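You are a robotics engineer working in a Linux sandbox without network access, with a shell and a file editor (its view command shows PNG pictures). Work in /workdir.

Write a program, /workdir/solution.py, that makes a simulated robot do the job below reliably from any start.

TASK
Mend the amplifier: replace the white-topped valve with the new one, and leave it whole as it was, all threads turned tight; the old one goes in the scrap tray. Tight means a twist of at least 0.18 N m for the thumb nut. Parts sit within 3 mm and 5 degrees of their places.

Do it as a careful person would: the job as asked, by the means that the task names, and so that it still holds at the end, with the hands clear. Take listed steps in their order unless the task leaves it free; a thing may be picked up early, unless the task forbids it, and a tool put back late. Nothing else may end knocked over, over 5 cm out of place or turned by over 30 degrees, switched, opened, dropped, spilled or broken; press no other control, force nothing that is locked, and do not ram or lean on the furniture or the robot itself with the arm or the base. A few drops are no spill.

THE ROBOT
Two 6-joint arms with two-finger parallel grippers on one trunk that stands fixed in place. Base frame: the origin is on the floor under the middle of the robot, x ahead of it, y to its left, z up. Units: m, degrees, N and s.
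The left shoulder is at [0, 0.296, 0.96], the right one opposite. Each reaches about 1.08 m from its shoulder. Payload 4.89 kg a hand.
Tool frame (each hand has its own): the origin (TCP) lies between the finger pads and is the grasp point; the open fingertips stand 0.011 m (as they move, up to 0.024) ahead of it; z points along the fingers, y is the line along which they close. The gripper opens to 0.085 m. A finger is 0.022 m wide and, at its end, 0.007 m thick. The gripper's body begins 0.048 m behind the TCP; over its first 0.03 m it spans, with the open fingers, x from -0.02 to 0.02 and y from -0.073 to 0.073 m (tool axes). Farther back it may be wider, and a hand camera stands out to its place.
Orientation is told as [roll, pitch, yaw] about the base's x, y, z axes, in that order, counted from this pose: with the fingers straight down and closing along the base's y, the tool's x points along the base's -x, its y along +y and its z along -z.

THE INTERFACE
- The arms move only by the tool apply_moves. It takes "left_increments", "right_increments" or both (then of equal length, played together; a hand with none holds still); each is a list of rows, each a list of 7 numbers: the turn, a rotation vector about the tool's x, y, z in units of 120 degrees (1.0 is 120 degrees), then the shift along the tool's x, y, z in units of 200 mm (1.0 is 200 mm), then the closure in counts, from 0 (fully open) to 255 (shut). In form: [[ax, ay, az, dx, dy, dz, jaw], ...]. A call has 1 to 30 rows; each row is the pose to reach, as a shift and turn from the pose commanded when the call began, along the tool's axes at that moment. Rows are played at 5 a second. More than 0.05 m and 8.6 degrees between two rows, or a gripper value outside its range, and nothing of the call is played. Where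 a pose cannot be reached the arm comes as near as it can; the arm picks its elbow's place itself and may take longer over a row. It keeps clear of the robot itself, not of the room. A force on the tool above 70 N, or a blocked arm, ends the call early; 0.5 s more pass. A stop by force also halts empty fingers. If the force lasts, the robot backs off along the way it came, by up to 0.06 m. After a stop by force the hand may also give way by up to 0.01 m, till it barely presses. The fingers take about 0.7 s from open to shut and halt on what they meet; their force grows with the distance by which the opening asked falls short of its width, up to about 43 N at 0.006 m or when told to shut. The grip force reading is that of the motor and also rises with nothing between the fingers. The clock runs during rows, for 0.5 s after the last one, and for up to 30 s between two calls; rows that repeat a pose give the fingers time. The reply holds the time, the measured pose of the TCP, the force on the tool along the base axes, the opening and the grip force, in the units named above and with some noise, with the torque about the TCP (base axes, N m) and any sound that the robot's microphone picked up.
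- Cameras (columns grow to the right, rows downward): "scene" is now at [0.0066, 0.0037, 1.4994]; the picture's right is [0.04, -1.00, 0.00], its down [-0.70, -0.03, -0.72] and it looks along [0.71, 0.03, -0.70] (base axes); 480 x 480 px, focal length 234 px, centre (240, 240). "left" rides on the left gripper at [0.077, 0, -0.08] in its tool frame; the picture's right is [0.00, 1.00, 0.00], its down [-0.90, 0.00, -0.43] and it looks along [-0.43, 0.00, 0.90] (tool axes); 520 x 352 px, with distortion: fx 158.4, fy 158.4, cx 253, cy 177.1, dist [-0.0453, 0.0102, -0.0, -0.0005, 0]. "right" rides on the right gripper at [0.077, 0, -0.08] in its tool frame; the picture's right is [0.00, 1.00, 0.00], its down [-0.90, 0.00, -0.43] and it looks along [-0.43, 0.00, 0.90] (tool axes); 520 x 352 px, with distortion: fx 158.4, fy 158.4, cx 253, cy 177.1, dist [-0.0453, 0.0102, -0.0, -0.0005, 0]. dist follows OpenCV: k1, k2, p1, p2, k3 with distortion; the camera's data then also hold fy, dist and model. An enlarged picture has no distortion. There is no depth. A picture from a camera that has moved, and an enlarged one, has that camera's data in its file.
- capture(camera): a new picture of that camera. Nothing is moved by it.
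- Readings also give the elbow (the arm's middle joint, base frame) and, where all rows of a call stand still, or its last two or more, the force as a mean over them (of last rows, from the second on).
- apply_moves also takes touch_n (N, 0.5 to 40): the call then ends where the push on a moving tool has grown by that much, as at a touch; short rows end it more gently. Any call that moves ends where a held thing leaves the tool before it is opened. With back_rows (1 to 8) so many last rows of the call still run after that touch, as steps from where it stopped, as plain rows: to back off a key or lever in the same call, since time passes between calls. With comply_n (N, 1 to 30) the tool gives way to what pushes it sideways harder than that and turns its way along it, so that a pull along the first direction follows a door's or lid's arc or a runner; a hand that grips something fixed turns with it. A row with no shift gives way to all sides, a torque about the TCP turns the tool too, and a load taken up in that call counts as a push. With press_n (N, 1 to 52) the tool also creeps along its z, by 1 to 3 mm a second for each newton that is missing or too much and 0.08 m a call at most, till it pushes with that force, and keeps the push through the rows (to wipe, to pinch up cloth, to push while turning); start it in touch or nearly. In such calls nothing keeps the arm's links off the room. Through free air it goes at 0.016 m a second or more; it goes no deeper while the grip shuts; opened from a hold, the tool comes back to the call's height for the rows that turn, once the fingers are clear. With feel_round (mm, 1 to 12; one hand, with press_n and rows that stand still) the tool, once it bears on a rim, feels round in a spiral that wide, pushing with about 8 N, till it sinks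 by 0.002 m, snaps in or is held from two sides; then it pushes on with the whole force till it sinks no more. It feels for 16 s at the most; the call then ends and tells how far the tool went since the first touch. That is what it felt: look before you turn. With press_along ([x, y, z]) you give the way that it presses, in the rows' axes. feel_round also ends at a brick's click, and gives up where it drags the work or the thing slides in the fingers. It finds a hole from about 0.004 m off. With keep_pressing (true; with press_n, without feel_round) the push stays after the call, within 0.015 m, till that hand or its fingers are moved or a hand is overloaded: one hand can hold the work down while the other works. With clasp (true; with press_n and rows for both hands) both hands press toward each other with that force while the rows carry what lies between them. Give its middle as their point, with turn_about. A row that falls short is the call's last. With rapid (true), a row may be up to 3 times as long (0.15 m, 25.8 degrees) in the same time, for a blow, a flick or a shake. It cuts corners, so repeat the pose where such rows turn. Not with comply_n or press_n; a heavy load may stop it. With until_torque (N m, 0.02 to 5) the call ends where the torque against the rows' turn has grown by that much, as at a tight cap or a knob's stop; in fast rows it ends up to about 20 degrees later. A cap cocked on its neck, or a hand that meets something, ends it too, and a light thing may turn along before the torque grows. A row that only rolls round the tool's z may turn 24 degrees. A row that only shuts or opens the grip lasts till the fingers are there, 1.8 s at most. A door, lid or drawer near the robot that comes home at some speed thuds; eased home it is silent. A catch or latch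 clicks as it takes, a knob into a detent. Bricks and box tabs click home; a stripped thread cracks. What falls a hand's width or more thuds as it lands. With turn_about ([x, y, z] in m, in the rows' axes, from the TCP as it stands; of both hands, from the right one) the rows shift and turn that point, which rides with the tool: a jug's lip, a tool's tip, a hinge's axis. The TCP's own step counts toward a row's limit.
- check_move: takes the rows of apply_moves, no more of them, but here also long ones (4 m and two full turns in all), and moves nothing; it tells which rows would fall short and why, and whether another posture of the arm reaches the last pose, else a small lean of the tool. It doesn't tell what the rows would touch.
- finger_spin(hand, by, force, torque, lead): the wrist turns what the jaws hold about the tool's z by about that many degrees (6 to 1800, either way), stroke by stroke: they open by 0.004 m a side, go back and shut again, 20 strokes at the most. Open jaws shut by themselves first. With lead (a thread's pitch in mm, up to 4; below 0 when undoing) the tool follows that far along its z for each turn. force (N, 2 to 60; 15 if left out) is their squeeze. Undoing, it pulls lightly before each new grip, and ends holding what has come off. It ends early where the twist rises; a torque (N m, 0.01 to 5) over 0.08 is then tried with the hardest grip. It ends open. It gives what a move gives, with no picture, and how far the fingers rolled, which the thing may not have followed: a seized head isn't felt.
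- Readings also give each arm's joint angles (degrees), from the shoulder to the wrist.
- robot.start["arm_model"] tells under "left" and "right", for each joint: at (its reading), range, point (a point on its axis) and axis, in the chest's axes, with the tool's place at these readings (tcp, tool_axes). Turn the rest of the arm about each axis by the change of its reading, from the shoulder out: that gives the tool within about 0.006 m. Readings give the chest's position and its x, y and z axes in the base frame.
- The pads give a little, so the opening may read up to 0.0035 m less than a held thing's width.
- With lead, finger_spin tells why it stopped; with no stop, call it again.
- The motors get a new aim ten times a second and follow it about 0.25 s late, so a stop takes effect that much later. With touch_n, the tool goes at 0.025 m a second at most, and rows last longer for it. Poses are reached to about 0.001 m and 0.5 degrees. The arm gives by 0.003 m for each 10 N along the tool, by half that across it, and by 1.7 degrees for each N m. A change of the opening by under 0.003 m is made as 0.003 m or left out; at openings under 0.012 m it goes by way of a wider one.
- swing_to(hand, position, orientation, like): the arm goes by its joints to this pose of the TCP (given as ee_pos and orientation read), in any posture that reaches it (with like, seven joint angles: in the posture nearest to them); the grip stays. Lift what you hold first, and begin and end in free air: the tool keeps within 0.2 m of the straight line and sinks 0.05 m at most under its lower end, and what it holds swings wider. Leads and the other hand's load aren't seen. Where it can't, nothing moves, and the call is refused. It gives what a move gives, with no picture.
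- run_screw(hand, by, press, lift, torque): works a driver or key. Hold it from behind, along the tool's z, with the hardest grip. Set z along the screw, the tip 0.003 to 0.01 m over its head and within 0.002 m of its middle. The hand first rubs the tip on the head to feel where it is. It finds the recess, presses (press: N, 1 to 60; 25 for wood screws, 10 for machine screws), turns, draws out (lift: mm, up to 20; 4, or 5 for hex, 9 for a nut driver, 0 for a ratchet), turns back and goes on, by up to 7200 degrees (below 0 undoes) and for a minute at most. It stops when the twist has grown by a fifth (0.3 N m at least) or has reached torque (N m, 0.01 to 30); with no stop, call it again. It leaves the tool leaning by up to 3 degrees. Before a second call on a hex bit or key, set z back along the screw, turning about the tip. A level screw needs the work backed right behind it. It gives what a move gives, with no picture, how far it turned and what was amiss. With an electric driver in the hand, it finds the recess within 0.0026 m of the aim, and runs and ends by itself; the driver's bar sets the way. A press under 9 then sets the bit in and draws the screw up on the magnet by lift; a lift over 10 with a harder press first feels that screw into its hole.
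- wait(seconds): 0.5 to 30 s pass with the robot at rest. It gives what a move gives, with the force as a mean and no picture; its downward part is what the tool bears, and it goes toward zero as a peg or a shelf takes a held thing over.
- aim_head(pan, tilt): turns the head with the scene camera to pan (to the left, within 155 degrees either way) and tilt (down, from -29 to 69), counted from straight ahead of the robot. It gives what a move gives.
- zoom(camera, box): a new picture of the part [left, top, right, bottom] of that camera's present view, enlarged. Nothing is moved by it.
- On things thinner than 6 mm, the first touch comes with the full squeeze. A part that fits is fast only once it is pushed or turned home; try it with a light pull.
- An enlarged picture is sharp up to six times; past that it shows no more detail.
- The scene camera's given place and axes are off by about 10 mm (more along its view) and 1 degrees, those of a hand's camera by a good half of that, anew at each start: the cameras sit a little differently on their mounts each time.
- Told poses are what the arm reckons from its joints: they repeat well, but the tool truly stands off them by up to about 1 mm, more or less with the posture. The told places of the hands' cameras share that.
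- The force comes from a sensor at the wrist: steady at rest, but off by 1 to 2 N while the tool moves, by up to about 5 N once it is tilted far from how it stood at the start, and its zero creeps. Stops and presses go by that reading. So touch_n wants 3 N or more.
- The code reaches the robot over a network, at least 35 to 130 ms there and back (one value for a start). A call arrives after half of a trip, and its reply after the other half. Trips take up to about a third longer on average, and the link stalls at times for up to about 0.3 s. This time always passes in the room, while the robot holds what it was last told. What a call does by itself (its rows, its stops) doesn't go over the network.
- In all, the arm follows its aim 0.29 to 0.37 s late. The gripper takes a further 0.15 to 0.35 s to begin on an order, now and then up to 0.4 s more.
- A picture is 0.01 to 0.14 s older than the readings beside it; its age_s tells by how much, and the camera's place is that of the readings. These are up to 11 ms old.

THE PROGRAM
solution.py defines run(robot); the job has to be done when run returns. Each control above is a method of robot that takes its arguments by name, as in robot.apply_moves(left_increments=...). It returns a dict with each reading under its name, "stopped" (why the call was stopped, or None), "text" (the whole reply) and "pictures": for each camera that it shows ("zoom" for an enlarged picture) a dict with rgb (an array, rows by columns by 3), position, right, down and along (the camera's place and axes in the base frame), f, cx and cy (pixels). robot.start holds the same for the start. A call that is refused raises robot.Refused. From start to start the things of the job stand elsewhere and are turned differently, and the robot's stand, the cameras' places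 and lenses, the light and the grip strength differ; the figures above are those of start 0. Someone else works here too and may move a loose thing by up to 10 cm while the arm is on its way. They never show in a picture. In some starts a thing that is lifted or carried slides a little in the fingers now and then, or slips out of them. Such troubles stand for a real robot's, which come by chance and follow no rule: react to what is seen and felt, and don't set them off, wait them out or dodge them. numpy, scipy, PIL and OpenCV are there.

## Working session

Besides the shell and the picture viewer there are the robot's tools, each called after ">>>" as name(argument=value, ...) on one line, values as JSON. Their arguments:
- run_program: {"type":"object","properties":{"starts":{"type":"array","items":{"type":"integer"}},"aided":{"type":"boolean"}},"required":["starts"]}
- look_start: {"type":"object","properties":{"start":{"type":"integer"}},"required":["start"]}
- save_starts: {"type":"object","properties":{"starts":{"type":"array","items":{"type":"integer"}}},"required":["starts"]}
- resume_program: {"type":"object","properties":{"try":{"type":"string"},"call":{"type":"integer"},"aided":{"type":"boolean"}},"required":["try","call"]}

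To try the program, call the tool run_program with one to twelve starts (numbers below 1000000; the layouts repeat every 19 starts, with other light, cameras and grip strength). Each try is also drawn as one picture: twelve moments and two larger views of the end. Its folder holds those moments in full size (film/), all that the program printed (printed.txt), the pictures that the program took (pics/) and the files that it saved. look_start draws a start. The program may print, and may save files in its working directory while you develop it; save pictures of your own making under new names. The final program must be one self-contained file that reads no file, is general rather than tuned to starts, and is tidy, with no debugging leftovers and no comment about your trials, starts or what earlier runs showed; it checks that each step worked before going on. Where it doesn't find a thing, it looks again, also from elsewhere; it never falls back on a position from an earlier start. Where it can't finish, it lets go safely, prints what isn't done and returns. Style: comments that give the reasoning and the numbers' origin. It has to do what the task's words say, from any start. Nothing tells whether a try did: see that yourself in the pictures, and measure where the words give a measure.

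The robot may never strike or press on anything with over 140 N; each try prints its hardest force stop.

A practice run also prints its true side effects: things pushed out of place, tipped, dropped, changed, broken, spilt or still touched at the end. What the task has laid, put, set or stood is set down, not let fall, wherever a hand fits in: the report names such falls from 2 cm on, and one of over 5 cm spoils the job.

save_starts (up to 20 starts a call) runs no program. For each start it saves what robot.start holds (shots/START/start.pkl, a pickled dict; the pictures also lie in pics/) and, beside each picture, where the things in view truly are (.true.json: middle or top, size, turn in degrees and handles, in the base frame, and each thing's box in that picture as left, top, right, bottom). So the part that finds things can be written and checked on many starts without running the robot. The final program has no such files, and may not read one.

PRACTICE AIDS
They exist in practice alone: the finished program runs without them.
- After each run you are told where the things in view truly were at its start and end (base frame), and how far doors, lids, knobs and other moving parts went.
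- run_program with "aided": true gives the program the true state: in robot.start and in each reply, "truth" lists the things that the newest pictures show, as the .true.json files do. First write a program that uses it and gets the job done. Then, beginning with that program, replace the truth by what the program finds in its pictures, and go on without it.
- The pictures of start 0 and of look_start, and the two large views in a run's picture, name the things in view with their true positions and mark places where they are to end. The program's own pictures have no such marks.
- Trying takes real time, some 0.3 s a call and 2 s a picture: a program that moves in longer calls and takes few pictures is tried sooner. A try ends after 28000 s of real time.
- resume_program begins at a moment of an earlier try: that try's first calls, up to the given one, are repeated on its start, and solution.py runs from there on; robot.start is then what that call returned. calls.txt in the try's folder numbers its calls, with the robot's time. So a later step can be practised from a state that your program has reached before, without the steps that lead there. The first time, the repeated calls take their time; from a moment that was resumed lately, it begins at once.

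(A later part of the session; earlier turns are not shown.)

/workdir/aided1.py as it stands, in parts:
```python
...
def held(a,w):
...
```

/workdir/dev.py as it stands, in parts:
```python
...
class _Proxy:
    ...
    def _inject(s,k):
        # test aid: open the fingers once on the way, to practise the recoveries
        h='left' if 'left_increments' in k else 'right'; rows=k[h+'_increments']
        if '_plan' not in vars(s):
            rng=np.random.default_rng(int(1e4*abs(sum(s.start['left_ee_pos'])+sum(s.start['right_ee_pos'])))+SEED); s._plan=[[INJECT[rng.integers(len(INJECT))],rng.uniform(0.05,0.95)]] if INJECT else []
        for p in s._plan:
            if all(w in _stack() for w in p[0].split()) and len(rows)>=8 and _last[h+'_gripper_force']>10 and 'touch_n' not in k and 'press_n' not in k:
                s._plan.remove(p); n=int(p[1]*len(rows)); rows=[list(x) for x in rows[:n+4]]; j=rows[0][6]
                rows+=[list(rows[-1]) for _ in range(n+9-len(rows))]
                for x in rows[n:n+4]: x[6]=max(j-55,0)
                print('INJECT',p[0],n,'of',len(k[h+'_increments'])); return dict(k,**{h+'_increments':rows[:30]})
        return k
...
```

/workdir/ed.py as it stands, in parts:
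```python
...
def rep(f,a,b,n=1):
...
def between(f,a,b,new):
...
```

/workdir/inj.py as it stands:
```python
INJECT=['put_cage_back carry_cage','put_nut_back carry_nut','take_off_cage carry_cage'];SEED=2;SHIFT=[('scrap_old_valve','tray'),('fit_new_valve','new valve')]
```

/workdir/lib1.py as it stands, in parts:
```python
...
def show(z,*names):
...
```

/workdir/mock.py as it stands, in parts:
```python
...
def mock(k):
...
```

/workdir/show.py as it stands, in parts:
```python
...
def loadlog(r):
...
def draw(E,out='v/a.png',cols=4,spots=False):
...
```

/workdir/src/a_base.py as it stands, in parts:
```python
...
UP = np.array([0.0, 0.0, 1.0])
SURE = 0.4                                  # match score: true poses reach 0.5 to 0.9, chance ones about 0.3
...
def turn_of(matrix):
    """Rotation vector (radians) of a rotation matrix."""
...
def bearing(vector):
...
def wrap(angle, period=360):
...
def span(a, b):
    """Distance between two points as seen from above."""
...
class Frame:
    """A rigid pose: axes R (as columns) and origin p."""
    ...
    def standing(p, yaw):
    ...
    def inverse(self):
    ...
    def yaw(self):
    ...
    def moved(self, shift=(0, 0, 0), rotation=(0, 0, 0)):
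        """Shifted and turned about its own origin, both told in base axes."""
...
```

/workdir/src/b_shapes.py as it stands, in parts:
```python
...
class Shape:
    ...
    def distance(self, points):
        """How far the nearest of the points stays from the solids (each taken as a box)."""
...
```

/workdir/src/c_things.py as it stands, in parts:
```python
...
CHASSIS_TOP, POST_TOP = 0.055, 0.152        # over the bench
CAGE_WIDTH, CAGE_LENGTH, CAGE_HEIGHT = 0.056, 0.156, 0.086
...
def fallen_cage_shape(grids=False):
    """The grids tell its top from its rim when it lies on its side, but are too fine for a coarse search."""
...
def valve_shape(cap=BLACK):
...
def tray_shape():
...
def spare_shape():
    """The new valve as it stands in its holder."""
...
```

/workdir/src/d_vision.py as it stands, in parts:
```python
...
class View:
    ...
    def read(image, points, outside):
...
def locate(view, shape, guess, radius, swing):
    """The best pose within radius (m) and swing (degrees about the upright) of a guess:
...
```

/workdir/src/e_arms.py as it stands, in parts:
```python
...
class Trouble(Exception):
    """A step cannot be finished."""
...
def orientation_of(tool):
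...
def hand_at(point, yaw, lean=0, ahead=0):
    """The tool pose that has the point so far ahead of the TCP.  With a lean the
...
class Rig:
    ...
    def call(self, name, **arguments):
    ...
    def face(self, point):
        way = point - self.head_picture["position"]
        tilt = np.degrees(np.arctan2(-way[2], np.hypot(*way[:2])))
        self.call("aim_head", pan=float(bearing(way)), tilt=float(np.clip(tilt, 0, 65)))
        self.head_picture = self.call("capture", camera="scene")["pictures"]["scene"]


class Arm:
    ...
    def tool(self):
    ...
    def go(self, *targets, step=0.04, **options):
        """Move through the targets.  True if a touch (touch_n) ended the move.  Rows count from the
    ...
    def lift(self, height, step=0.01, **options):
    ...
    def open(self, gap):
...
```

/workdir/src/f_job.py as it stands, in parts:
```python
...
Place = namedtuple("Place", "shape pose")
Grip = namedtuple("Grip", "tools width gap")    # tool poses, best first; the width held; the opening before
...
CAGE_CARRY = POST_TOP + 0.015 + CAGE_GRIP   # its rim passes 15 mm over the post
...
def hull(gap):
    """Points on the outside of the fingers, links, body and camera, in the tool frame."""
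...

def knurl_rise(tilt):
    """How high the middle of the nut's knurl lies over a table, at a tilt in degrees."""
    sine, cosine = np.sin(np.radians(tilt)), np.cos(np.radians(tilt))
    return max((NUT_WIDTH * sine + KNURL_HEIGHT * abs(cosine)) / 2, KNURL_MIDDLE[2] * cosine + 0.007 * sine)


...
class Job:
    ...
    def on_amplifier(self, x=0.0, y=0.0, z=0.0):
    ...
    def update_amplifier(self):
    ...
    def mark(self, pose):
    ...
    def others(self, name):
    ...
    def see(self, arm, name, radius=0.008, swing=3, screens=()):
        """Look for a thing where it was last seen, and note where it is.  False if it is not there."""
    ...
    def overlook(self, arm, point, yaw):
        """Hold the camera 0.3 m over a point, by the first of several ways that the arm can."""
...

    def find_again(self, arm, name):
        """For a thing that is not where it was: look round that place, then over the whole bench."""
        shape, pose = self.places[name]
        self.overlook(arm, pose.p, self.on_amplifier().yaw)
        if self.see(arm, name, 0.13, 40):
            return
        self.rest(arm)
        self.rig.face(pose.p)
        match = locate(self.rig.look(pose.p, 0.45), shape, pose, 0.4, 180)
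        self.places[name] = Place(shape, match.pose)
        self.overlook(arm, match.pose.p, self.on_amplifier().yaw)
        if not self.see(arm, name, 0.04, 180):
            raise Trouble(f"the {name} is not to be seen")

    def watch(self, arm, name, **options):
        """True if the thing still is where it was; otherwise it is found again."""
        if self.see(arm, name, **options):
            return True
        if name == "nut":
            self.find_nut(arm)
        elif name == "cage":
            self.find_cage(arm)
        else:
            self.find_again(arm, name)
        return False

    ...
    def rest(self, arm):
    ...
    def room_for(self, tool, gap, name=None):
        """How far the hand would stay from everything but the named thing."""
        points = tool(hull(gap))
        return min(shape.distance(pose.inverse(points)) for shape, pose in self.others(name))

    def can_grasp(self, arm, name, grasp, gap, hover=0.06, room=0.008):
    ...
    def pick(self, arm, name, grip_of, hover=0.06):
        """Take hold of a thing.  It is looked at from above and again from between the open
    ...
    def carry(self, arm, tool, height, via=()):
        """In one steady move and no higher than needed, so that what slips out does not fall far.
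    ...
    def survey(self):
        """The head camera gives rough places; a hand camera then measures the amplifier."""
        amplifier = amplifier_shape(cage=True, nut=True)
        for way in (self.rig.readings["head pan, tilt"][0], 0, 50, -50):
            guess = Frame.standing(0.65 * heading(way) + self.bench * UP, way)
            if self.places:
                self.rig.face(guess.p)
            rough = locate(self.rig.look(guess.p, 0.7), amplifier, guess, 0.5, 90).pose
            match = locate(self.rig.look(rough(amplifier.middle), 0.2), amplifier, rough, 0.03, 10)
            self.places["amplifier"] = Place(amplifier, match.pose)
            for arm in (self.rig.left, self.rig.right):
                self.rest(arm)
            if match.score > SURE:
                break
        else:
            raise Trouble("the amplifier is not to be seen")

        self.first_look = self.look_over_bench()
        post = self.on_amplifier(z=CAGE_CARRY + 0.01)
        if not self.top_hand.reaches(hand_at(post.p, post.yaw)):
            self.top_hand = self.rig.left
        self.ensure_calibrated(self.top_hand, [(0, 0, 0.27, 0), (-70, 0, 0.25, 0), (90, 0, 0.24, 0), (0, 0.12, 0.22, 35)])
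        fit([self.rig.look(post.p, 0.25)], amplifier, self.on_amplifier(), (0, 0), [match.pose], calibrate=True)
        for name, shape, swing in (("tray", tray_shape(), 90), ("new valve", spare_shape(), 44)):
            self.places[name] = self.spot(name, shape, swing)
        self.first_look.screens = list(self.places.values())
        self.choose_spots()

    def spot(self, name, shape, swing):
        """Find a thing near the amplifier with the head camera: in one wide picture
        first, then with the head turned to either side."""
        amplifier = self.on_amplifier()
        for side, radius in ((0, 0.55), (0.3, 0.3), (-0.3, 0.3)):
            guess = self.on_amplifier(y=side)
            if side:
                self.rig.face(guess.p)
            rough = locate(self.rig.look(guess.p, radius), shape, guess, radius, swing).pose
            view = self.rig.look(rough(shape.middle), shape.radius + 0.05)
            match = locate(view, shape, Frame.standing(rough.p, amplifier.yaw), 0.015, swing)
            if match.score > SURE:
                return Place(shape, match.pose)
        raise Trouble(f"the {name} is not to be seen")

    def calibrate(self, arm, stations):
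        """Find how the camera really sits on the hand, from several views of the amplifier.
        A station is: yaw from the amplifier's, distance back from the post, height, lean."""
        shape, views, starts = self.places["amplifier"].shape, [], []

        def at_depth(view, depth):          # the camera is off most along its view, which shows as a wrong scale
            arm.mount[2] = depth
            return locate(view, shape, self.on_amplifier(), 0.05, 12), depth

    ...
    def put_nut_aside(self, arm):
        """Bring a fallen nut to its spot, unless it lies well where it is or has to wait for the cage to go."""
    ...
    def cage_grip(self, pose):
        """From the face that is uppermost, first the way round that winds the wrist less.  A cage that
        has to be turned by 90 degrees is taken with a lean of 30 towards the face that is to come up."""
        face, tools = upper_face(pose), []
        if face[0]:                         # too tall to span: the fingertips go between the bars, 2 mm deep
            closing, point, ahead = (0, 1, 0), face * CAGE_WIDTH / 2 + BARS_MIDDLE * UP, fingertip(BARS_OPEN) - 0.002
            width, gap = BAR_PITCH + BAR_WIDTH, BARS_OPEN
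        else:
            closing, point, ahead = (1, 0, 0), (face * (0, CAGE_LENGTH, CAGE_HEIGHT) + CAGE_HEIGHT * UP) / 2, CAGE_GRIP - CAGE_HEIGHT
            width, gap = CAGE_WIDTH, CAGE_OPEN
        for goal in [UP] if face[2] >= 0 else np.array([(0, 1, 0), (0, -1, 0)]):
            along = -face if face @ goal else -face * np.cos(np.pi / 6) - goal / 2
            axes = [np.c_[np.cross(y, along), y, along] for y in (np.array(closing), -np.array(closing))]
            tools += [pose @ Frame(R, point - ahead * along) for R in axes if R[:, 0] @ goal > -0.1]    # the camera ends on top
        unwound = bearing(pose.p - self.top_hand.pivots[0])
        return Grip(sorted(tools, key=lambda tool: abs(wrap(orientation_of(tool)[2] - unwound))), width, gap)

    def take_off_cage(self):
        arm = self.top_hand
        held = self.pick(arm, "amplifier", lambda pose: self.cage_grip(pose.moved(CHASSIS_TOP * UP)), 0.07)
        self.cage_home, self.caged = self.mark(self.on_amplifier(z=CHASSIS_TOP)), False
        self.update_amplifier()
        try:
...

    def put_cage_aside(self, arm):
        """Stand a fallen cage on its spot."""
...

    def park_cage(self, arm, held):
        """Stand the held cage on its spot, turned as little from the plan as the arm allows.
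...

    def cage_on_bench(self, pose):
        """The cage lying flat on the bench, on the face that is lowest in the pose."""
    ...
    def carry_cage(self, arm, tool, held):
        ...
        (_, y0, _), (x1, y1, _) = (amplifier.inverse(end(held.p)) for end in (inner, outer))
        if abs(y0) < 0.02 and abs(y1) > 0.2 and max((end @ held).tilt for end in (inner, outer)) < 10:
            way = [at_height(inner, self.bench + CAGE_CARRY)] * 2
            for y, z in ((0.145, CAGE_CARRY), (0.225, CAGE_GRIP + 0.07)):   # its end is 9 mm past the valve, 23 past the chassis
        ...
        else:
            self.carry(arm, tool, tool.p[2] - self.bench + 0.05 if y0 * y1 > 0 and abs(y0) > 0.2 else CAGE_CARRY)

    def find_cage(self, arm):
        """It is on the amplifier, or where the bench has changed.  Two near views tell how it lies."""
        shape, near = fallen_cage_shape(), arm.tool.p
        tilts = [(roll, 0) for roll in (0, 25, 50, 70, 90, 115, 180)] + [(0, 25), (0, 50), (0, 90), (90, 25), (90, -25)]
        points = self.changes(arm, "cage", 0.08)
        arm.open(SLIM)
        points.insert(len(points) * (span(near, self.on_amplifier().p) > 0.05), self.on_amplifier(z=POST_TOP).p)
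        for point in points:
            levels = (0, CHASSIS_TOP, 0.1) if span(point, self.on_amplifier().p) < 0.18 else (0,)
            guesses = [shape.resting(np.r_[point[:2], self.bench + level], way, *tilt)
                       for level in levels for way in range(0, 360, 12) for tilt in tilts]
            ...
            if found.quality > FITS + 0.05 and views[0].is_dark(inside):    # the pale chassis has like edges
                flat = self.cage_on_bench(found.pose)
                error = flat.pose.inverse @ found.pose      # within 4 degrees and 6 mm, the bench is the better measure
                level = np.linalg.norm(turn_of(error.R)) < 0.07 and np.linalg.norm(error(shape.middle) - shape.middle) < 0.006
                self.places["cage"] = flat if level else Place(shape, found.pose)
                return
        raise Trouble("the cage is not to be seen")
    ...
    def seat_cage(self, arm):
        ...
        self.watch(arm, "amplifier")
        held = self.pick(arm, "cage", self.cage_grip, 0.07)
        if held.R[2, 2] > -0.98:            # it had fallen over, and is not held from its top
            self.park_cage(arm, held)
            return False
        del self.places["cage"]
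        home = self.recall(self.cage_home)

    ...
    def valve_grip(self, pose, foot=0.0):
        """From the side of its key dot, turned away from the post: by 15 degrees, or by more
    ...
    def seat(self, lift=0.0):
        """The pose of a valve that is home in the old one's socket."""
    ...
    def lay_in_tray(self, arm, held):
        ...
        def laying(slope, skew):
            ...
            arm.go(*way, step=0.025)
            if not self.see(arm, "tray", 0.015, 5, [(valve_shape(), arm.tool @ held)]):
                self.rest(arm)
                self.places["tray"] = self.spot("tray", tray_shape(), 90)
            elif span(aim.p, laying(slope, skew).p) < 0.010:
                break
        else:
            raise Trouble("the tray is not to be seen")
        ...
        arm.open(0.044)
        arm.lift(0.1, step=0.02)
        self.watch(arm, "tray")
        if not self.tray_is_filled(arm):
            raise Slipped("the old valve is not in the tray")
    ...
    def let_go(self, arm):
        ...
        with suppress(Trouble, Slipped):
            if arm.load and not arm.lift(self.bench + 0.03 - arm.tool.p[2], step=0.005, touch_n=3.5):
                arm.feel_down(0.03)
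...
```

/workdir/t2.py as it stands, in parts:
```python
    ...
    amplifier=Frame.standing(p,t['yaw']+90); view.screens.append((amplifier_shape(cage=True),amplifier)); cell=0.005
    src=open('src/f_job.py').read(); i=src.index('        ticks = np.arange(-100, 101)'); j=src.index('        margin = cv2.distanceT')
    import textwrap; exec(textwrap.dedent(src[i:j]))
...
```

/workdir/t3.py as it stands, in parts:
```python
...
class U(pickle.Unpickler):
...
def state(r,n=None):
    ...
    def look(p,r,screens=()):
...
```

View /workdir/v/a.png

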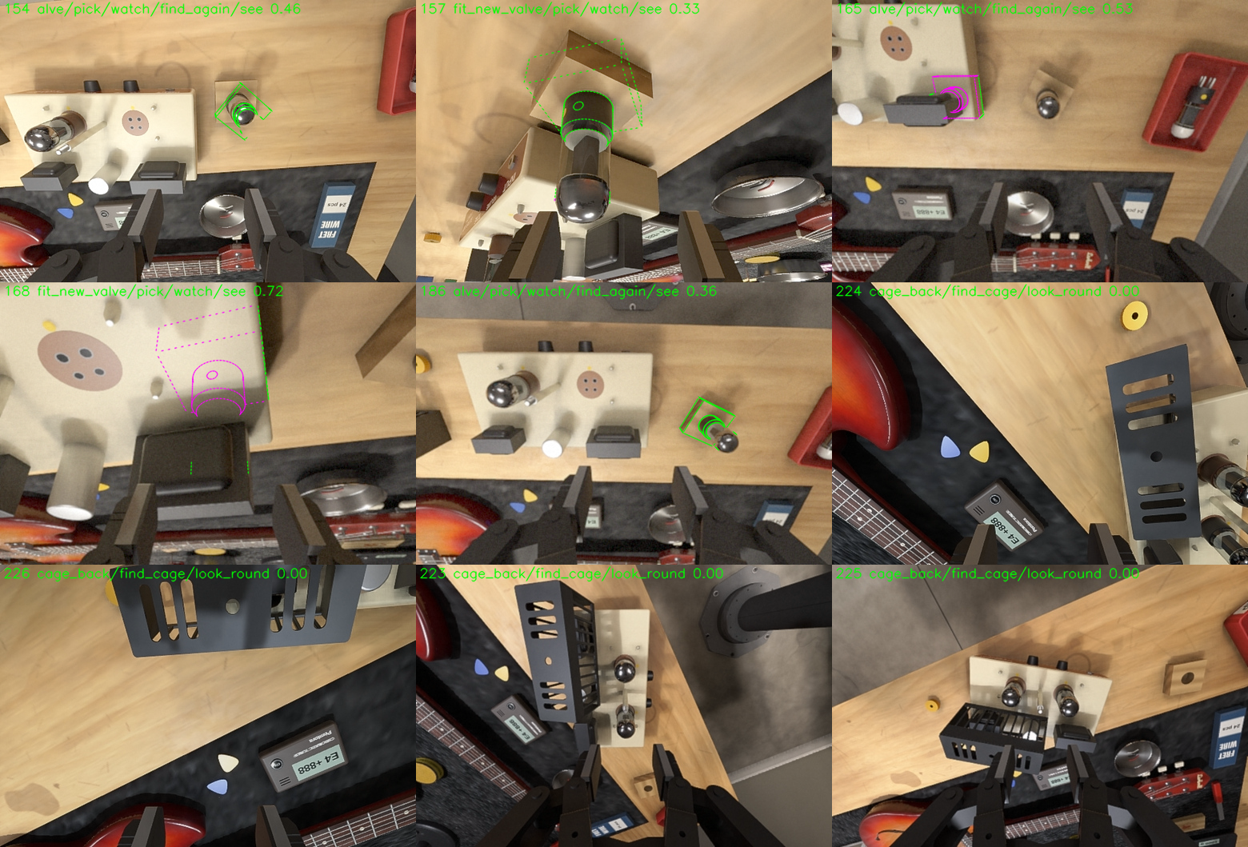

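```bash
cd /workdir && cat > p1.py <<'E'
from ed import *
f='f_job.py'
rep(f,'''def knurl_rise(tilt):''','''def wrist(tool):
    """The middles of the wrist's housings: behind the hand, and from there 0.1 m towards the robot."""
    along = tool.R[:, 2]
    inward = np.cross(along, np.cross(along, tool.p * (1, 1, 0)))
    return tool.p - np.outer((0.19, 0.25, 0.24), along) + np.outer((0, 0, 0.1), inward / np.linalg.norm(inward))


def knurl_rise(tilt):''')
rep(f,'''        points = tool(hull(gap))
        return min(shape.distance(pose.inverse(points)) for shape, pose in self.others(name))
''','''        parts = (tool(hull(gap)), 0), (wrist(tool), 0.07)       # the housings' radius, with 2 cm to spare
        return min(shape.distance(pose.inverse(points)) - radius for shape, pose in self.others(name) for points, radius in parts)
''')
between(f,'    def find_again(self, arm, name):','    def watch(self','''    def find_again(self, arm, name):
        """For a thing that is not where it was: the head looks for it, with the arm out of the way."""
        shape, pose = self.places[name]
        self.rest(arm)
        self.places[name] = self.spot(name, shape, pose.yaw)
        if name == "amplifier":             # all else is measured from it, so it takes a near look as well
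            self.overlook(arm, self.on_amplifier().p, self.on_amplifier().yaw)
            self.see(arm, name, 0.03, 8)

''')
between(f,'    def spot(self, name, shape, swing):','    def calibrate(','''    def spot(self, name, shape, yaw):
        """Find a thing with the head camera: in one wide picture round the amplifier, then with the
        head turned to either side.  The holder is square: its front is the side that faces like yaw."""
        swing = 90 if name == "tray" else 44
        for side, radius in ((0, 0.55), (0.3, 0.3), (-0.3, 0.3)):
            guess = Frame.standing(self.on_amplifier(y=side).p, yaw)
            self.rig.face(guess.p)
            rough = locate(self.rig.look(guess.p, radius), shape, guess, radius, swing).pose
            view = self.rig.look(rough(shape.middle), shape.radius + 0.05)
            match = locate(view, shape, Frame.standing(rough.p, yaw), 0.015, swing)
            middle = match.pose(shape.middle[None])
            if match.score > SURE and all(other.distance(pose.inverse(middle)) for other, pose in self.others(name)):
                return Place(shape, match.pose)
        raise Trouble(f"the {name} is not to be seen")

''')
rep(f,'''        for name, shape, swing in (("tray", tray_shape(), 90), ("new valve", spare_shape(), 44)):
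            self.places[name] = self.spot(name, shape, swing)
''','''        for name, shape in (("tray", tray_shape()), ("new valve", spare_shape())):
            self.places[name] = self.spot(name, shape, post.yaw)
''')
rep(f,'''            if not self.see(arm, "tray", 0.015, 5, [(valve_shape(), arm.tool @ held)]):
                self.rest(arm)
                self.places["tray"] = self.spot("tray", tray_shape(), 90)
            elif span(aim.p, laying(slope, skew).p) < 0.010:
                break
''','''            seen = self.watch(arm, "tray", radius=0.015, swing=5, screens=[(valve_shape(), arm.tool @ held)])
            if seen and span(aim.p, laying(slope, skew).p) < 0.010:
                break
''')
rep(f,'''        arm.lift(0.1, step=0.02)
        self.watch(arm, "tray")
''','''        arm.lift(0.1, step=0.02)
''')
rep('e_arms.py','''        tilt = np.degrees(np.arctan2(-way[2], np.hypot(*way[:2])))
        self.call("aim_head", pan=float(bearing(way)), tilt=float(np.clip(tilt, 0, 65)))
        self.head_picture = self.call("capture", camera="scene")["pictures"]["scene"]
''','''        if way @ self.head_picture["along"] < 0.998 * np.linalg.norm(way):      # more than 4 degrees off
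            tilt = np.degrees(np.arctan2(-way[2], np.hypot(*way[:2])))
            self.call("aim_head", pan=float(bearing(way)), tilt=float(np.clip(tilt, 0, 65)))
            self.head_picture = self.call("capture", camera="scene")["pictures"]["scene"]
''')
between(f,'    def take_off_cage(self):','    def put_cage_aside(','''    def pick_cage(self, arm):
        if self.caged:
            seated = Frame(np.eye(3), CHASSIS_TOP * UP)
            self.cage_held = self.pick(arm, "amplifier", lambda pose: self.cage_grip(pose @ seated), 0.07) @ seated
            self.cage_home, self.caged = self.mark(self.on_amplifier() @ seated), False
            self.update_amplifier()
        else:
            self.cage_held = self.pick(arm, "cage", self.cage_grip, 0.07)
            del self.places["cage"]
        return self.cage_held

    def take_off_cage(self):
        arm = self.top_hand
        for _ in range(7):
            try:
                self.park_cage(arm, self.pick_cage(arm))
            except Slipped:
                self.find_cage(arm)
            pose = self.places["cage"].pose
            if pose.tilt < 4 and pose.p[2] < self.bench + 0.005 and span(pose.p, self.cage_spot.p) < 0.05:
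                self.put_nut_aside(arm)
                return self.rest(arm)
        raise Trouble("the cage cannot be stood aside")

''')
between(f,'    def put_cage_aside(','    def park_cage(','')
rep(f,'''        held = self.pick(arm, "cage", self.cage_grip, 0.07)
        if held.R[2, 2] > -0.98:            # it had fallen over, and is not held from its top
            self.park_cage(arm, held)
            return False
        del self.places["cage"]
''','''        held = self.pick_cage(arm)
        if held.R[2, 2] > -0.98:            # it had fallen over, and is not held from its top
            self.park_cage(arm, held)
            return False
''')
rep(f,'''        shape, near = fallen_cage_shape(), arm.tool.p
''','''        shape = fallen_cage_shape()
        last = self.places.pop("cage").pose if "cage" in self.places else arm.tool @ self.cage_held
''')
rep(f,'''        """It is on the amplifier, or where the bench has changed.  Two near views tell how it lies."""''','''        """It is where the bench has changed or, on the amplifier, under where it was last.  Two near views tell how it lies."""''')
rep(f,'''        points.insert(len(points) * (span(near, self.on_amplifier().p) > 0.05), self.on_amplifier(z=POST_TOP).p)
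        for point in points:
            levels = (0, CHASSIS_TOP, 0.1) if span(point, self.on_amplifier().p) < 0.18 else (0,)
''','''        post, under = self.on_amplifier(z=0.1).p, np.r_[last(shape.middle)[:2], self.bench + 0.1]
        for point in [under, *points, post] if span(under, post) < 0.18 else [*points, under, post]:
            levels = (0, CHASSIS_TOP, 0.1) if span(point, post) < 0.2 else (0,)
''')
rep(f,'''                flat = self.cage_on_bench(found.pose)
                error = flat.pose.inverse @ found.pose      # within 4 degrees and 6 mm, the bench is the better measure
                level = np.linalg.norm(turn_of(error.R)) < 0.07 and np.linalg.norm(error(shape.middle) - shape.middle) < 0.006
                self.places["cage"] = flat if level else Place(shape, found.pose)
''','''                ends = found.pose, found.pose @ Frame.standing((0, 0, 0), 180)      # alike: take it to have turned the less
                pose = max(ends, key=lambda end: np.trace(last.R.T @ end.R))
                flat = self.cage_on_bench(pose)
                error = flat.pose.inverse @ pose            # within 4 degrees and 6 mm, the bench is the better measure
                level = np.linalg.norm(turn_of(error.R)) < 0.07 and np.linalg.norm(error(shape.middle) - shape.middle) < 0.006
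                self.places["cage"] = flat if level else Place(shape, pose)
''')
rep(f,'''        if abs(y0) < 0.02 and abs(y1) > 0.2 and max((end @ held).tilt for end in (inner, outer)) < 10:
''','''        tilt = max((end @ held).tilt for end in (inner, outer))
        if abs(y0) < 0.02 and abs(y1) > 0.19 and tilt < 5:
''')
rep(f,'''        else:
            self.carry(arm, tool, tool.p[2] - self.bench + 0.05 if y0 * y1 > 0 and abs(y0) > 0.2 else CAGE_CARRY)
''','''        elif y0 * y1 > 0 and abs(y0) > 0.2:
            self.carry(arm, tool, tool.p[2] - self.bench + 0.05)
        else:
            self.carry(arm, tool, CAGE_CARRY + CAGE_LENGTH / 2 * np.sin(np.radians(min(tilt, 30))))
''')
rep(f,'''        return Grip(sorted(tools, key=lambda tool: abs(wrap(orientation_of(tool)[2] - unwound))), width, gap)
''','''        tools.sort(key=lambda tool: abs(wrap(orientation_of(tool)[2] - unwound)))
        shifts = (0, 0.035, -0.035) if face[2] > 0 else (0,)    # off the middle if a valve stands beside it
        return Grip([tool.moved(shift * pose.R[:, 1]) for shift in shifts for tool in tools], width, gap)
''')
rep(f,'''            if arm.load and not arm.lift(''','''            if arm.load and arm.tool.R[2, 2] > -0.75:       # leaning far, it might meet something with its wrist, unfelt
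                arm.go(hand_at(arm.tool.p + 0.1 * UP, orientation_of(arm.tool)[2]), step=0.02)
            if arm.load and not arm.lift(''')
E
python3 p1.py; python3 build.py; cat > t7.py <<'E'
exec(open('/workdir/t3.py').read().split("if __name__")[0])
job=state('045_start52',208); arm=job.rig.right
print(job.room_for(arm.tool,0.038,'nut'))
job=mock(1); job.caged=False; job.valves=[-1]; job.update_amplifier()
for t in job.valve_grip(job.seat()).tools: print(round(1000*job.room_for(t,0.044),1))
E
python3 t7.py
```

```text
1780 lines
unused [] []
-0.030236845708209822
3.1
```

```bash
cd /workdir && python3 - <<'E'
s=open('/workdir/dev.py').read()
s=s.replace("s._plan=[[INJECT[rng.integers(len(INJECT))],rng.uniform(0.05,0.95)]] if INJECT else []","s._plan=[[w,rng.uniform(a,b)] for w,a,b in INJECT]")
s=s.replace("print('INJECT',p[0],n,'of',len(k[h+'_increments']))","print('INJ',p[0][:8],n,'/',len(k[h+'_increments']))")
open('/workdir/dev.py','w').write(s)
E
echo "INJECT=[('put_cage_back carry_cage',.4,.85),('take_off_cage carry_cage',.25,.6)];SEED=3;SHIFT=[('fit_new_valve','new valve')]" > inj.py; python3 build.py inj.py dev.py
```

```text
1885 lines
```

>>> run_program(starts=[80,69,79,83,78,81,53,54], aided=true)

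```text
start 80: the program ran to its end; ended at 199 s after 95 calls; force stops 0; side effects: none; picture: runs/046_start80/film.png
truly, at the start (base frame, m): guitar amplifier middle [0.65, 0.373, 0.926], turned -49.0 degrees; valve cage middle [0.634, 0.359, 0.948], turned -49.0 degrees; brown output valve middle [0.663, 0.327, 0.934], turned -49.0 degrees; new valve middle [0.497, 0.485, 0.904], turned -47.0 degrees; thumb nut middle [0.634, 0.359, 0.998], turned -49.0 degrees; white-topped valve middle [0.606, 0.392, 0.937], turned -49.0 degrees; scrap top [0.283, 0.646, 0.854], turned -35.0 degrees; valve holder middle [0.497, 0.485, 0.861], turned -47.0 degrees; scrap tray middle [0.283, 0.646, 0.865], turned -35.0 degrees; offcut dish middle [0.661, 0.619, 0.871], turned -45.0 degrees; d string tuning key middle [0.636, 0.734, 0.872], turned to 0.0 degrees (shut -3600.0, open 1080.0); a string tuning key middle [0.664, 0.706, 0.872], turned to 0.0 degrees (shut -3600.0, open 1080.0); fret wire box middle [0.537, 0.792, 0.863], turned -48.0 degrees; low e string tuning key middle [0.693, 0.678, 0.872], turned to 0.0 degrees (shut -3600.0, open 1080.0)
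truly, at the end (base frame, m): guitar amplifier middle [0.65, 0.373, 0.926], turned -49.0 degrees; valve cage middle [0.773, 0.223, 0.922], turned -57.0 degrees; brown output valve middle [0.663, 0.327, 0.934], turned -49.0 degrees; new valve middle [0.497, 0.485, 0.904], turned -47.0 degrees; thumb nut middle [0.788, 0.094, 0.857], turned -161.0 degrees; white-topped valve middle [0.606, 0.392, 0.937], turned -49.0 degrees; scrap top [0.283, 0.646, 0.854], turned -35.0 degrees; valve holder middle [0.497, 0.485, 0.861], turned -47.0 degrees
truly, parts that move: d string tuning key turns from -3600 (shut) to 1080 (open) degrees: 0 at the start, 0 to 0 on the way, 0 at the end; a string tuning key turns from -3600 (shut) to 1080 (open) degrees: 0 at the start, 0 to 0 on the way, 0 at the end; low e string tuning key turns from -3600 (shut) to 1080 (open) degrees: 0 at the start, 0 to 0 on the way, 0 at the end; tuner power key slides from 0 (shut) to 2 (open) mm: -0 at the start, -0 to -0 on the way, -0 at the end
INJ take_off 14 / 24
GAVE UP Trouble('the left hand does not reach the cage') ['g:1874', 'take_off_cage:1535', 'pick_cage:1527', 'pick:1089', 'best_grasp:1081']
Stopped, because the left hand does not reach the cage. Not done: take off the cage; put the white-topped valve in the tray; fit the new valve; put the cage back; put the nut back and tighten it.
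time 198.9

start 69: the program ran to its end; ended at 213 s after 112 calls; force stops 0; side effects: none; picture: runs/046_start69/film.png
truly, at the start (base frame, m): guitar amplifier middle [0.45, -0.125, 0.926], turned -89.0 degrees; valve cage middle [0.429, -0.125, 0.948], turned -89.0 degrees; brown output valve middle [0.43, -0.168, 0.934], turned -89.0 degrees; new valve middle [0.493, 0.102, 0.904], turned -116.0 degrees; thumb nut middle [0.429, -0.125, 0.998], turned -89.0 degrees; white-topped valve middle [0.428, -0.082, 0.937], turned -89.0 degrees; scrap top [0.5, 0.325, 0.854], turned -98.0 degrees; valve holder middle [0.493, 0.102, 0.861], turned -116.0 degrees; guitar pick middle [0.659, -0.225, 0.857], turned -70.0 degrees; scrap tray middle [0.5, 0.325, 0.865], turned -98.0 degrees; guitar pick middle [0.689, -0.256, 0.857], turned -30.0 degrees; guitar tuner middle [0.7, -0.13, 0.865], turned -90.0 degrees; offcut dish middle [0.705, 0.07, 0.871], turned -90.0 degrees
truly, at the end (base frame, m): guitar amplifier middle [0.45, -0.125, 0.926], turned -89.0 degrees; valve cage middle [0.429, -0.125, 0.948], turned -89.0 degrees; brown output valve middle [0.43, -0.168, 0.934], turned -89.0 degrees; new valve middle [0.493, 0.102, 0.904], turned -116.0 degrees; thumb nut middle [0.414, -0.344, 0.857], turned 113.0 degrees; white-topped valve middle [0.428, -0.082, 0.937], turned -89.0 degrees; scrap top [0.5, 0.325, 0.854], turned -98.0 degrees; scrap tray middle [0.5, 0.325, 0.865], turned -98.0 degrees
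truly, parts that move: tuner power key slides from 0 (shut) to 2 (open) mm: -0 at the start, -0 to -0 on the way, -0 at the end; a string tuning key turns from -3600 (shut) to 1080 (open) degrees: 0 at the start, 0 to 0 on the way, 0 at the end; d string tuning key turns from -3600 (shut) to 1080 (open) degrees: 0 at the start, 0 to 0 on the way, 0 at the end
INJ take_off 8 / 25
167.7 take_off_cage/park_cage/carry_cage ['stopped in row 5 (right hand): the held thing left the tool; the commanded ']
GAVE UP Trouble('the cage is not to be seen') ['run:1773', 'g:1874', 'take_off_cage:1537', 'g:1874', 'find_cage:1603']
Stopped, because the cage is not to be seen. Not done: take off the cage; put the white-topped valve in the tray; fit the new valve; put the cage back; put the nut back and tighten it.
time 212.9

start 79: the program ran to its end; ended at 326 s after 136 calls; force stops 0; side effects: none; picture: runs/046_start79/film.png
truly, at the start (base frame, m): guitar amplifier middle [0.678, -0.069, 0.926], turned -114.0 degrees; valve cage middle [0.659, -0.061, 0.948], turned -114.0 degrees; brown output valve middle [0.642, -0.1, 0.934], turned -114.0 degrees; new valve middle [0.667, 0.138, 0.904], turned -82.0 degrees; thumb nut middle [0.659, -0.061, 0.998], turned -114.0 degrees; white-topped valve middle [0.676, -0.021, 0.937], turned -114.0 degrees; scrap top [0.746, 0.277, 0.854], turned -78.0 degrees; valve holder middle [0.667, 0.138, 0.861], turned -82.0 degrees; scrap tray middle [0.746, 0.277, 0.865], turned -78.0 degrees
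truly, at the end (base frame, m): guitar amplifier middle [0.678, -0.069, 0.926], turned -114.0 degrees; valve cage middle [0.812, -0.298, 0.883], turned -138.0 degrees; brown output valve middle [0.642, -0.1, 0.934], turned -114.0 degrees; new valve middle [0.667, 0.138, 0.904], turned -82.0 degrees; thumb nut middle [0.625, -0.287, 0.857], turned 89.0 degrees; white-topped valve middle [0.676, -0.021, 0.937], turned -114.0 degrees; scrap top [0.746, 0.277, 0.854], turned -78.0 degrees
truly, parts that move: d string tuning key turns from -3600 (shut) to 1080 (open) degrees: 0 at the start, 0 to 0 on the way, 0 at the end; tuner power key slides from 0 (shut) to 2 (open) mm: -0 at the start, -0 to -0 on the way, -0 at the end; low e string tuning key turns from -3600 (shut) to 1080 (open) degrees: 0 at the start, 0 to 0 on the way, 0 at the end; a string tuning key turns from -3600 (shut) to 1080 (open) degrees: 0 at the start, 0 to 0 on the way, 0 at the end
INJ take_off 14 / 25
GAVE UP Trouble('the right hand does not reach the cage') ['g:1874', 'take_off_cage:1535', 'pick_cage:1527', 'pick:1089', 'best_grasp:1081']
Stopped, because the right hand does not reach the cage. Not done: take off the cage; put the white-topped valve in the tray; fit the new valve; put the cage back; put the nut back and tighten it.
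time 326.0

start 83: the program ran to its end; ended at 400 s after 199 calls; force stops 0; side effects: none; picture: runs/046_start83/film.png
truly, at the start (base frame, m): guitar amplifier middle [0.731, -0.193, 0.926], turned -120.0 degrees; valve cage middle [0.713, -0.182, 0.948], turned -120.0 degrees; brown output valve middle [0.692, -0.22, 0.934], turned -120.0 degrees; new valve middle [0.801, 0.091, 0.904], turned -100.0 degrees; thumb nut middle [0.713, -0.182, 0.998], turned -120.0 degrees; white-topped valve middle [0.735, -0.145, 0.937], turned -120.0 degrees; scrap top [0.762, 0.239, 0.854], turned -63.0 degrees
truly, at the end (base frame, m): guitar amplifier middle [0.731, -0.193, 0.926], turned -120.0 degrees; valve cage middle [0.827, -0.424, 0.882], turned -63.0 degrees; brown output valve middle [0.692, -0.22, 0.934], turned -120.0 degrees; new valve middle [0.734, -0.145, 0.937], turned -120.0 degrees; thumb nut middle [0.672, -0.412, 0.857], turned 84.0 degrees; white-topped valve middle [0.765, 0.242, 0.87], turned 116.0 degrees; scrap top [0.762, 0.239, 0.854], turned -63.0 degrees
truly, parts that move: tuner power key slides from 0 (shut) to 2 (open) mm: -0 at the start, -0 to -0 on the way, -0 at the end; low e string tuning key turns from -3600 (shut) to 1080 (open) degrees: 0 at the start, 0 to 0 on the way, -0 at the end; a string tuning key turns from -3600 (shut) to 1080 (open) degrees: 0 at the start, 0 to 0 on the way, -0 at the end; d string tuning key turns from -3600 (shut) to 1080 (open) degrees: 0 at the start, 0 to 0 on the way, -0 at the end
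INJ take_off 13 / 25
SHIFT new valve [40 49 0]
INJ put_cage 17 / 25
GAVE UP Trouble('the right hand does not reach the cage') ['put_cage_back:1609', 'seat_cage:1618', 'pick_cage:1527', 'pick:1089', 'best_grasp:1081']
Stopped, because the right hand does not reach the cage. Not done: put the cage back; put the nut back and tighten it.
time 400.0

start 78: the program ran to its end; ended at 218 s after 106 calls; force stops 0; side effects: none; picture: runs/046_start78/film.png
truly, at the start (base frame, m): guitar amplifier middle [0.637, -0.14, 0.926], turned -78.0 degrees; valve cage middle [0.617, -0.145, 0.948], turned -78.0 degrees; brown output valve middle [0.626, -0.187, 0.934], turned -78.0 degrees; new valve middle [0.78, 0.091, 0.904], turned -94.0 degrees; thumb nut middle [0.617, -0.145, 0.998], turned -78.0 degrees; white-topped valve middle [0.608, -0.103, 0.937], turned -78.0 degrees; scrap top [0.677, 0.293, 0.854], turned -120.0 degrees
truly, at the end (base frame, m): guitar amplifier middle [0.637, -0.14, 0.926], turned -78.0 degrees; valve cage middle [0.618, -0.153, 0.96], turned -75.0 degrees; brown output valve middle [0.626, -0.187, 0.934], turned -78.0 degrees; new valve middle [0.78, 0.091, 0.904], turned -94.0 degrees; thumb nut middle [0.609, -0.391, 0.857], turned 125.0 degrees; white-topped valve middle [0.608, -0.103, 0.937], turned -78.0 degrees; scrap top [0.677, 0.293, 0.854], turned -120.0 degrees
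truly, parts that move: tuner power key slides from 0 (shut) to 2 (open) mm: -0 at the start, -0 to -0 on the way, -0 at the end; low e string tuning key turns from -3600 (shut) to 1080 (open) degrees: 0 at the start, 0 to 0 on the way, 0 at the end; a string tuning key turns from -3600 (shut) to 1080 (open) degrees: 0 at the start, 0 to 0 on the way, 0 at the end; d string tuning key turns from -3600 (shut) to 1080 (open) degrees: 0 at the start, 0 to 0 on the way, 0 at the end
INJ take_off 6 / 25
164.3 take_off_cage/park_cage/carry_cage ['heard: thud']
GAVE UP Trouble('the cage is not to be seen') ['run:1773', 'g:1874', 'take_off_cage:1537', 'g:1874', 'find_cage:1603']
Stopped, because the cage is not to be seen. Not done: take off the cage; put the white-topped valve in the tray; fit the new valve; put the cage back; put the nut back and tighten it.
time 218.0

start 81: the program ran to its end; ended at 231 s after 106 calls; force stops 0; side effects: none; picture: runs/046_start81/film.png
truly, at the start (base frame, m): guitar amplifier middle [0.651, -0.058, 0.926], turned -77.0 degrees; valve cage middle [0.63, -0.063, 0.948], turned -77.0 degrees; brown output valve middle [0.64, -0.105, 0.934], turned -77.0 degrees; new valve middle [0.601, 0.135, 0.904], turned -114.0 degrees; thumb nut middle [0.63, -0.063, 0.998], turned -77.0 degrees; white-topped valve middle [0.62, -0.021, 0.937], turned -77.0 degrees; scrap top [0.623, 0.297, 0.854], turned -71.0 degrees; scrap tray middle [0.623, 0.297, 0.865], turned -71.0 degrees; valve holder middle [0.601, 0.135, 0.861], turned -114.0 degrees
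truly, at the end (base frame, m): guitar amplifier middle [0.65, -0.058, 0.926], turned -77.0 degrees; valve cage middle [0.622, -0.046, 0.958], turned -84.0 degrees; brown output valve middle [0.639, -0.105, 0.934], turned -77.0 degrees; new valve middle [0.601, 0.135, 0.904], turned -114.0 degrees; thumb nut middle [0.568, -0.325, 0.857], turned 171.0 degrees; white-topped valve middle [0.62, -0.021, 0.937], turned -77.0 degrees; scrap top [0.623, 0.297, 0.854], turned -71.0 degrees; scrap tray middle [0.623, 0.297, 0.865], turned -71.0 degrees
truly, parts that move: a string tuning key turns from -3600 (shut) to 1080 (open) degrees: 0 at the start, 0 to 0 on the way, 0 at the end; tuner power key slides from 0 (shut) to 2 (open) mm: -0 at the start, -0 to -0 on the way, -0 at the end; d string tuning key turns from -3600 (shut) to 1080 (open) degrees: 0 at the start, 0 to 0 on the way, 0 at the end; low e string tuning key turns from -3600 (shut) to 1080 (open) degrees: 0 at the start, 0 to 0 on the way, 0 at the end
INJ take_off 6 / 24
GAVE UP Trouble('the cage is not to be seen') ['run:1773', 'g:1874', 'take_off_cage:1537', 'g:1874', 'find_cage:1603']
Stopped, because the cage is not to be seen. Not done: take off the cage; put the white-topped valve in the tray; fit the new valve; put the cage back; put the nut back and tighten it.
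time 231.1

start 53: the program ran to its end; ended at 254 s after 122 calls; force stops 0; side effects: none; picture: runs/046_start53/film.png
truly, at the start (base frame, m): guitar amplifier middle [0.711, -0.137, 0.926], turned -103.0 degrees; valve cage middle [0.691, -0.133, 0.948], turned -103.0 degrees; brown output valve middle [0.681, -0.175, 0.934], turned -103.0 degrees; new valve middle [0.74, 0.084, 0.904], turned -89.0 degrees; thumb nut middle [0.691, -0.133, 0.998], turned -103.0 degrees; white-topped valve middle [0.7, -0.091, 0.937], turned -103.0 degrees; scrap top [0.698, 0.21, 0.854], turned -86.0 degrees; scrap tray middle [0.698, 0.21, 0.865], turned -86.0 degrees
truly, at the end (base frame, m): guitar amplifier middle [0.711, -0.137, 0.926], turned -103.0 degrees; valve cage middle [0.691, -0.135, 0.961], turned -101.0 degrees; brown output valve middle [0.681, -0.175, 0.934], turned -103.0 degrees; new valve middle [0.74, 0.084, 0.904], turned -89.0 degrees; thumb nut middle [0.662, -0.353, 0.857], turned 102.0 degrees; white-topped valve middle [0.7, -0.091, 0.937], turned -103.0 degrees; scrap top [0.698, 0.21, 0.854], turned -86.0 degrees
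truly, parts that move: tuner power key slides from 0 (shut) to 2 (open) mm: -0 at the start, -0 to -0 on the way, -0 at the end; low e string tuning key turns from -3600 (shut) to 1080 (open) degrees: 0 at the start, 0 to 0 on the way, 0 at the end; a string tuning key turns from -3600 (shut) to 1080 (open) degrees: 0 at the start, 0 to 0 on the way, 0 at the end
INJ take_off 6 / 24
169.5 take_off_cage/park_cage/carry_cage ['heard: thud']
GAVE UP Trouble('the cage is not to be seen') ['pick_cage:1527', 'pick:1097', 'watch:1036', 'g:1874', 'find_cage:1603']
Stopped, because the cage is not to be seen. Not done: take off the cage; put the white-topped valve in the tray; fit the new valve; put the cage back; put the nut back and tighten it.
time 253.8

start 54: the program ran to its end; ended at 562 s after 265 calls; force stops 0; side effects: none; picture: runs/046_start54/film.png
truly, at the start (base frame, m): guitar amplifier middle [0.726, -0.029, 0.926], turned -73.0 degrees; valve cage middle [0.706, -0.035, 0.948], turned -73.0 degrees; brown output valve middle [0.718, -0.076, 0.934], turned -73.0 degrees; new valve middle [0.767, 0.179, 0.904], turned -58.0 degrees; thumb nut middle [0.706, -0.035, 0.998], turned -73.0 degrees; white-topped valve middle [0.694, 0.006, 0.937], turned -73.0 degrees; scrap top [0.737, 0.405, 0.854], turned -108.0 degrees; scrap tray middle [0.737, 0.405, 0.865], turned -108.0 degrees; valve holder middle [0.767, 0.179, 0.861], turned -58.0 degrees
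truly, at the end (base frame, m): guitar amplifier middle [0.726, -0.029, 0.926], turned -73.0 degrees; valve cage middle [0.707, -0.035, 0.948], turned -74.0 degrees; brown output valve middle [0.718, -0.076, 0.934], turned -73.0 degrees; new valve middle [0.694, 0.006, 0.937], turned -73.0 degrees; thumb nut middle [0.706, -0.035, 0.998], turned -62.0 degrees; white-topped valve middle [0.738, 0.407, 0.87], turned 71.0 degrees; scrap top [0.737, 0.405, 0.854], turned -108.0 degrees
truly, parts that move: tuner power key slides from 0 (shut) to 2 (open) mm: -0 at the start, -0 to -0 on the way, -0 at the end; low e string tuning key turns from -3600 (shut) to 1080 (open) degrees: 0 at the start, 0 to 0 on the way, 0 at the end; a string tuning key turns from -3600 (shut) to 1080 (open) degrees: 0 at the start, 0 to 0 on the way, 0 at the end; d string tuning key turns from -3600 (shut) to 1080 (open) degrees: 0 at the start, 0 to 0 on the way, 0 at the end
INJ take_off 14 / 24
SHIFT new valve [-87 0 0]
INJ put_cage 19 / 25
The amplifier is mended.
time 562.3
```

```bash
cd /workdir && for r in 69 78 81 53 80 79 83; do echo == $r; python3 show.py 046_start$r see | sed -n '/STATE.*find_cage/,$p' | grep -v "calibrate\|valve/" | tail -9 | cut -c1-170; done; python3 - <<'E'
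exec(open('/workdir/show.py').read().split("if __name__")[0])
E=[]
for r in (69,78,81,53,80,79,83):
    L=loadlog(f'046_start{r}'); R=[e for e in L if e.get('radius')=='res' and 'cage' in e['tag']]
    E+=[R[-1]] if r!=79 else R[:1]+R[-2:]
draw(E,cols=3)
from PIL import Image
im=Image.open('/workdir/v/a.png'); im.resize((int(im.size[0]*.8),int(im.size[1]*.8))).save('/workdir/v/a.png')
E
```

```text
== 69
105 167.7 NOTE STATE 85 find_cage
129 205.9 NOTE STATE 108 giveup
== 78
105 164.3 NOTE STATE 85 find_cage
113 175.1 take_off_cage/find_cage LOC r rres s=0.53 d[-36.1 67.2 138.1] 10.4 tilt172.5 valve ca err[-2.9 -14.4 82.3] -4.6 tt8
124 211.0 NOTE STATE 102 giveup
== 81
105 174.4 NOTE STATE 85 find_cage
113 185.7 take_off_cage/find_cage LOC r rres s=0.46 d[-50.3 74.0 134.9] -166.6 tilt165.9 valve ca err[-4.2 -33.6 25.9] -172.6 tt14
124 223.3 NOTE STATE 102 giveup
== 53
105 169.5 NOTE STATE 85 find_cage
113 179.9 take_off_cage/find_cage LOC r rres s=0.62 d[-22.2 63.4 152.9] -12.1 tilt171.2 valve ca err[-2.6 -24.0 91.9] -1.1 tt6
117 207.0 take_off_cage/pick_cage/pick/watch/see LOC r r0.015 s=0.19 d[3.3 9.7 1.2] 3.3 tilt171.2 valve ca err[0.7 -14.3 93.1] 2.2 tt6
118 207.0 NOTE STATE 95 find_cage
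142 246.4 NOTE STATE 118 giveup
== 80
105 170.8 NOTE STATE 85 find_cage
113 182.6 take_off_cage/find_cage LOC l rres s=0.84 d[-76.4 25.2 33.8] 33.2 tilt25.0 valve ca err[-11.8 13.6 -39.0] 0.2 tt25
114 182.6 NOTE STATE 92 giveup
== 79
131 235.2 NOTE STATE 105 find_cage
139 248.9 take_off_cage/pick_cage/pick/watch/find_cage LOC r rres s=0.81 d[25.9 33.2 24.5] 151.5 tilt78.1 valve ca err[-23.4 27.3 -8.9] -160.5 tt88
143 265.8 take_off_cage/pick_cage/pick/watch/see LOC r r0.015 s=0.11 d[-5.1 3.2 0.2] 0.5 tilt78.1 valve ca err[-28.5 30.5 -8.7] 20.0 tt88
144 265.8 NOTE STATE 115 find_cage
152 279.4 take_off_cage/pick_cage/pick/watch/find_cage LOC r rres s=0.81 d[26.8 32.8 23.0] 151.7 tilt77.1 valve ca err[-22.5 26.8 -10.5] -160.3 tt88
156 294.9 take_off_cage/pick_cage/pick/watch/see LOC r r0.015 s=0.10 d[-3.6 4.3 -0.6] -1.2 tilt77.1 valve ca err[-26.1 31.1 -11.0] 18.5 tt88
157 294.9 NOTE STATE 125 find_cage
165 310.3 take_off_cage/pick_cage/pick/watch/find_cage LOC r rres s=0.83 d[20.7 36.5 32.7] 5.8 tilt88.1 valve ca err[-28.6 30.6 -0.7] 53.8 tt88
166 310.3 NOTE STATE 132 giveup
== 83
225 340.5 fit_new_valve INH l r s=0.72 d[-0.7 1.0 -0.2] 0.0 tilt1.6 new valv err[0.3 1.8 -0.5] 0.1 tt0
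232 349.5 NOTE STATE 177 put_cage_back
235 352.8 put_cage_back/seat_cage/watch/see LOC r r0.008 s=0.60 d[-0.4 -0.8 0.2] 0.3 tilt0.0 guitar a err[-0.1 0.4 0.2] 0.4 tt0
238 357.0 put_cage_back/seat_cage/pick_cage/pick/watch/see LOC r r0.015 s=0.86 d[1.2 7.3 1.9] 0.3 tilt0.0 valve ca err[-0.3 0.1 1.7] 0.6 tt0
242 361.2 put_cage_back/seat_cage/pick_cage/pick/see LOC r r0.008 s=0.68 d[0.0 0.1 0.1] -0.0 tilt0.0 valve ca err[-0.3 0.1 1.8] 0.6 tt0
245 370.0 NOTE STATE 186 find_cage
253 381.7 put_cage_back/find_cage LOC r rres s=0.85 d[-21.7 -26.0 30.2] 170.8 tilt87.9 valve ca err[-39.3 -18.6 -1.3] 143.8 tt87
256 392.4 put_cage_back/seat_cage/watch/see LOC r r0.008 s=0.58 d[0.1 0.3 -0.4] 0.1 tilt0.0 guitar a err[0.0 0.7 -0.3] 0.4 tt0
257 392.4 NOTE STATE 195 giveupTraceback (most recent call last):
  File "<stdin>", line 5, in <module>
IndexError: list index out of range
```

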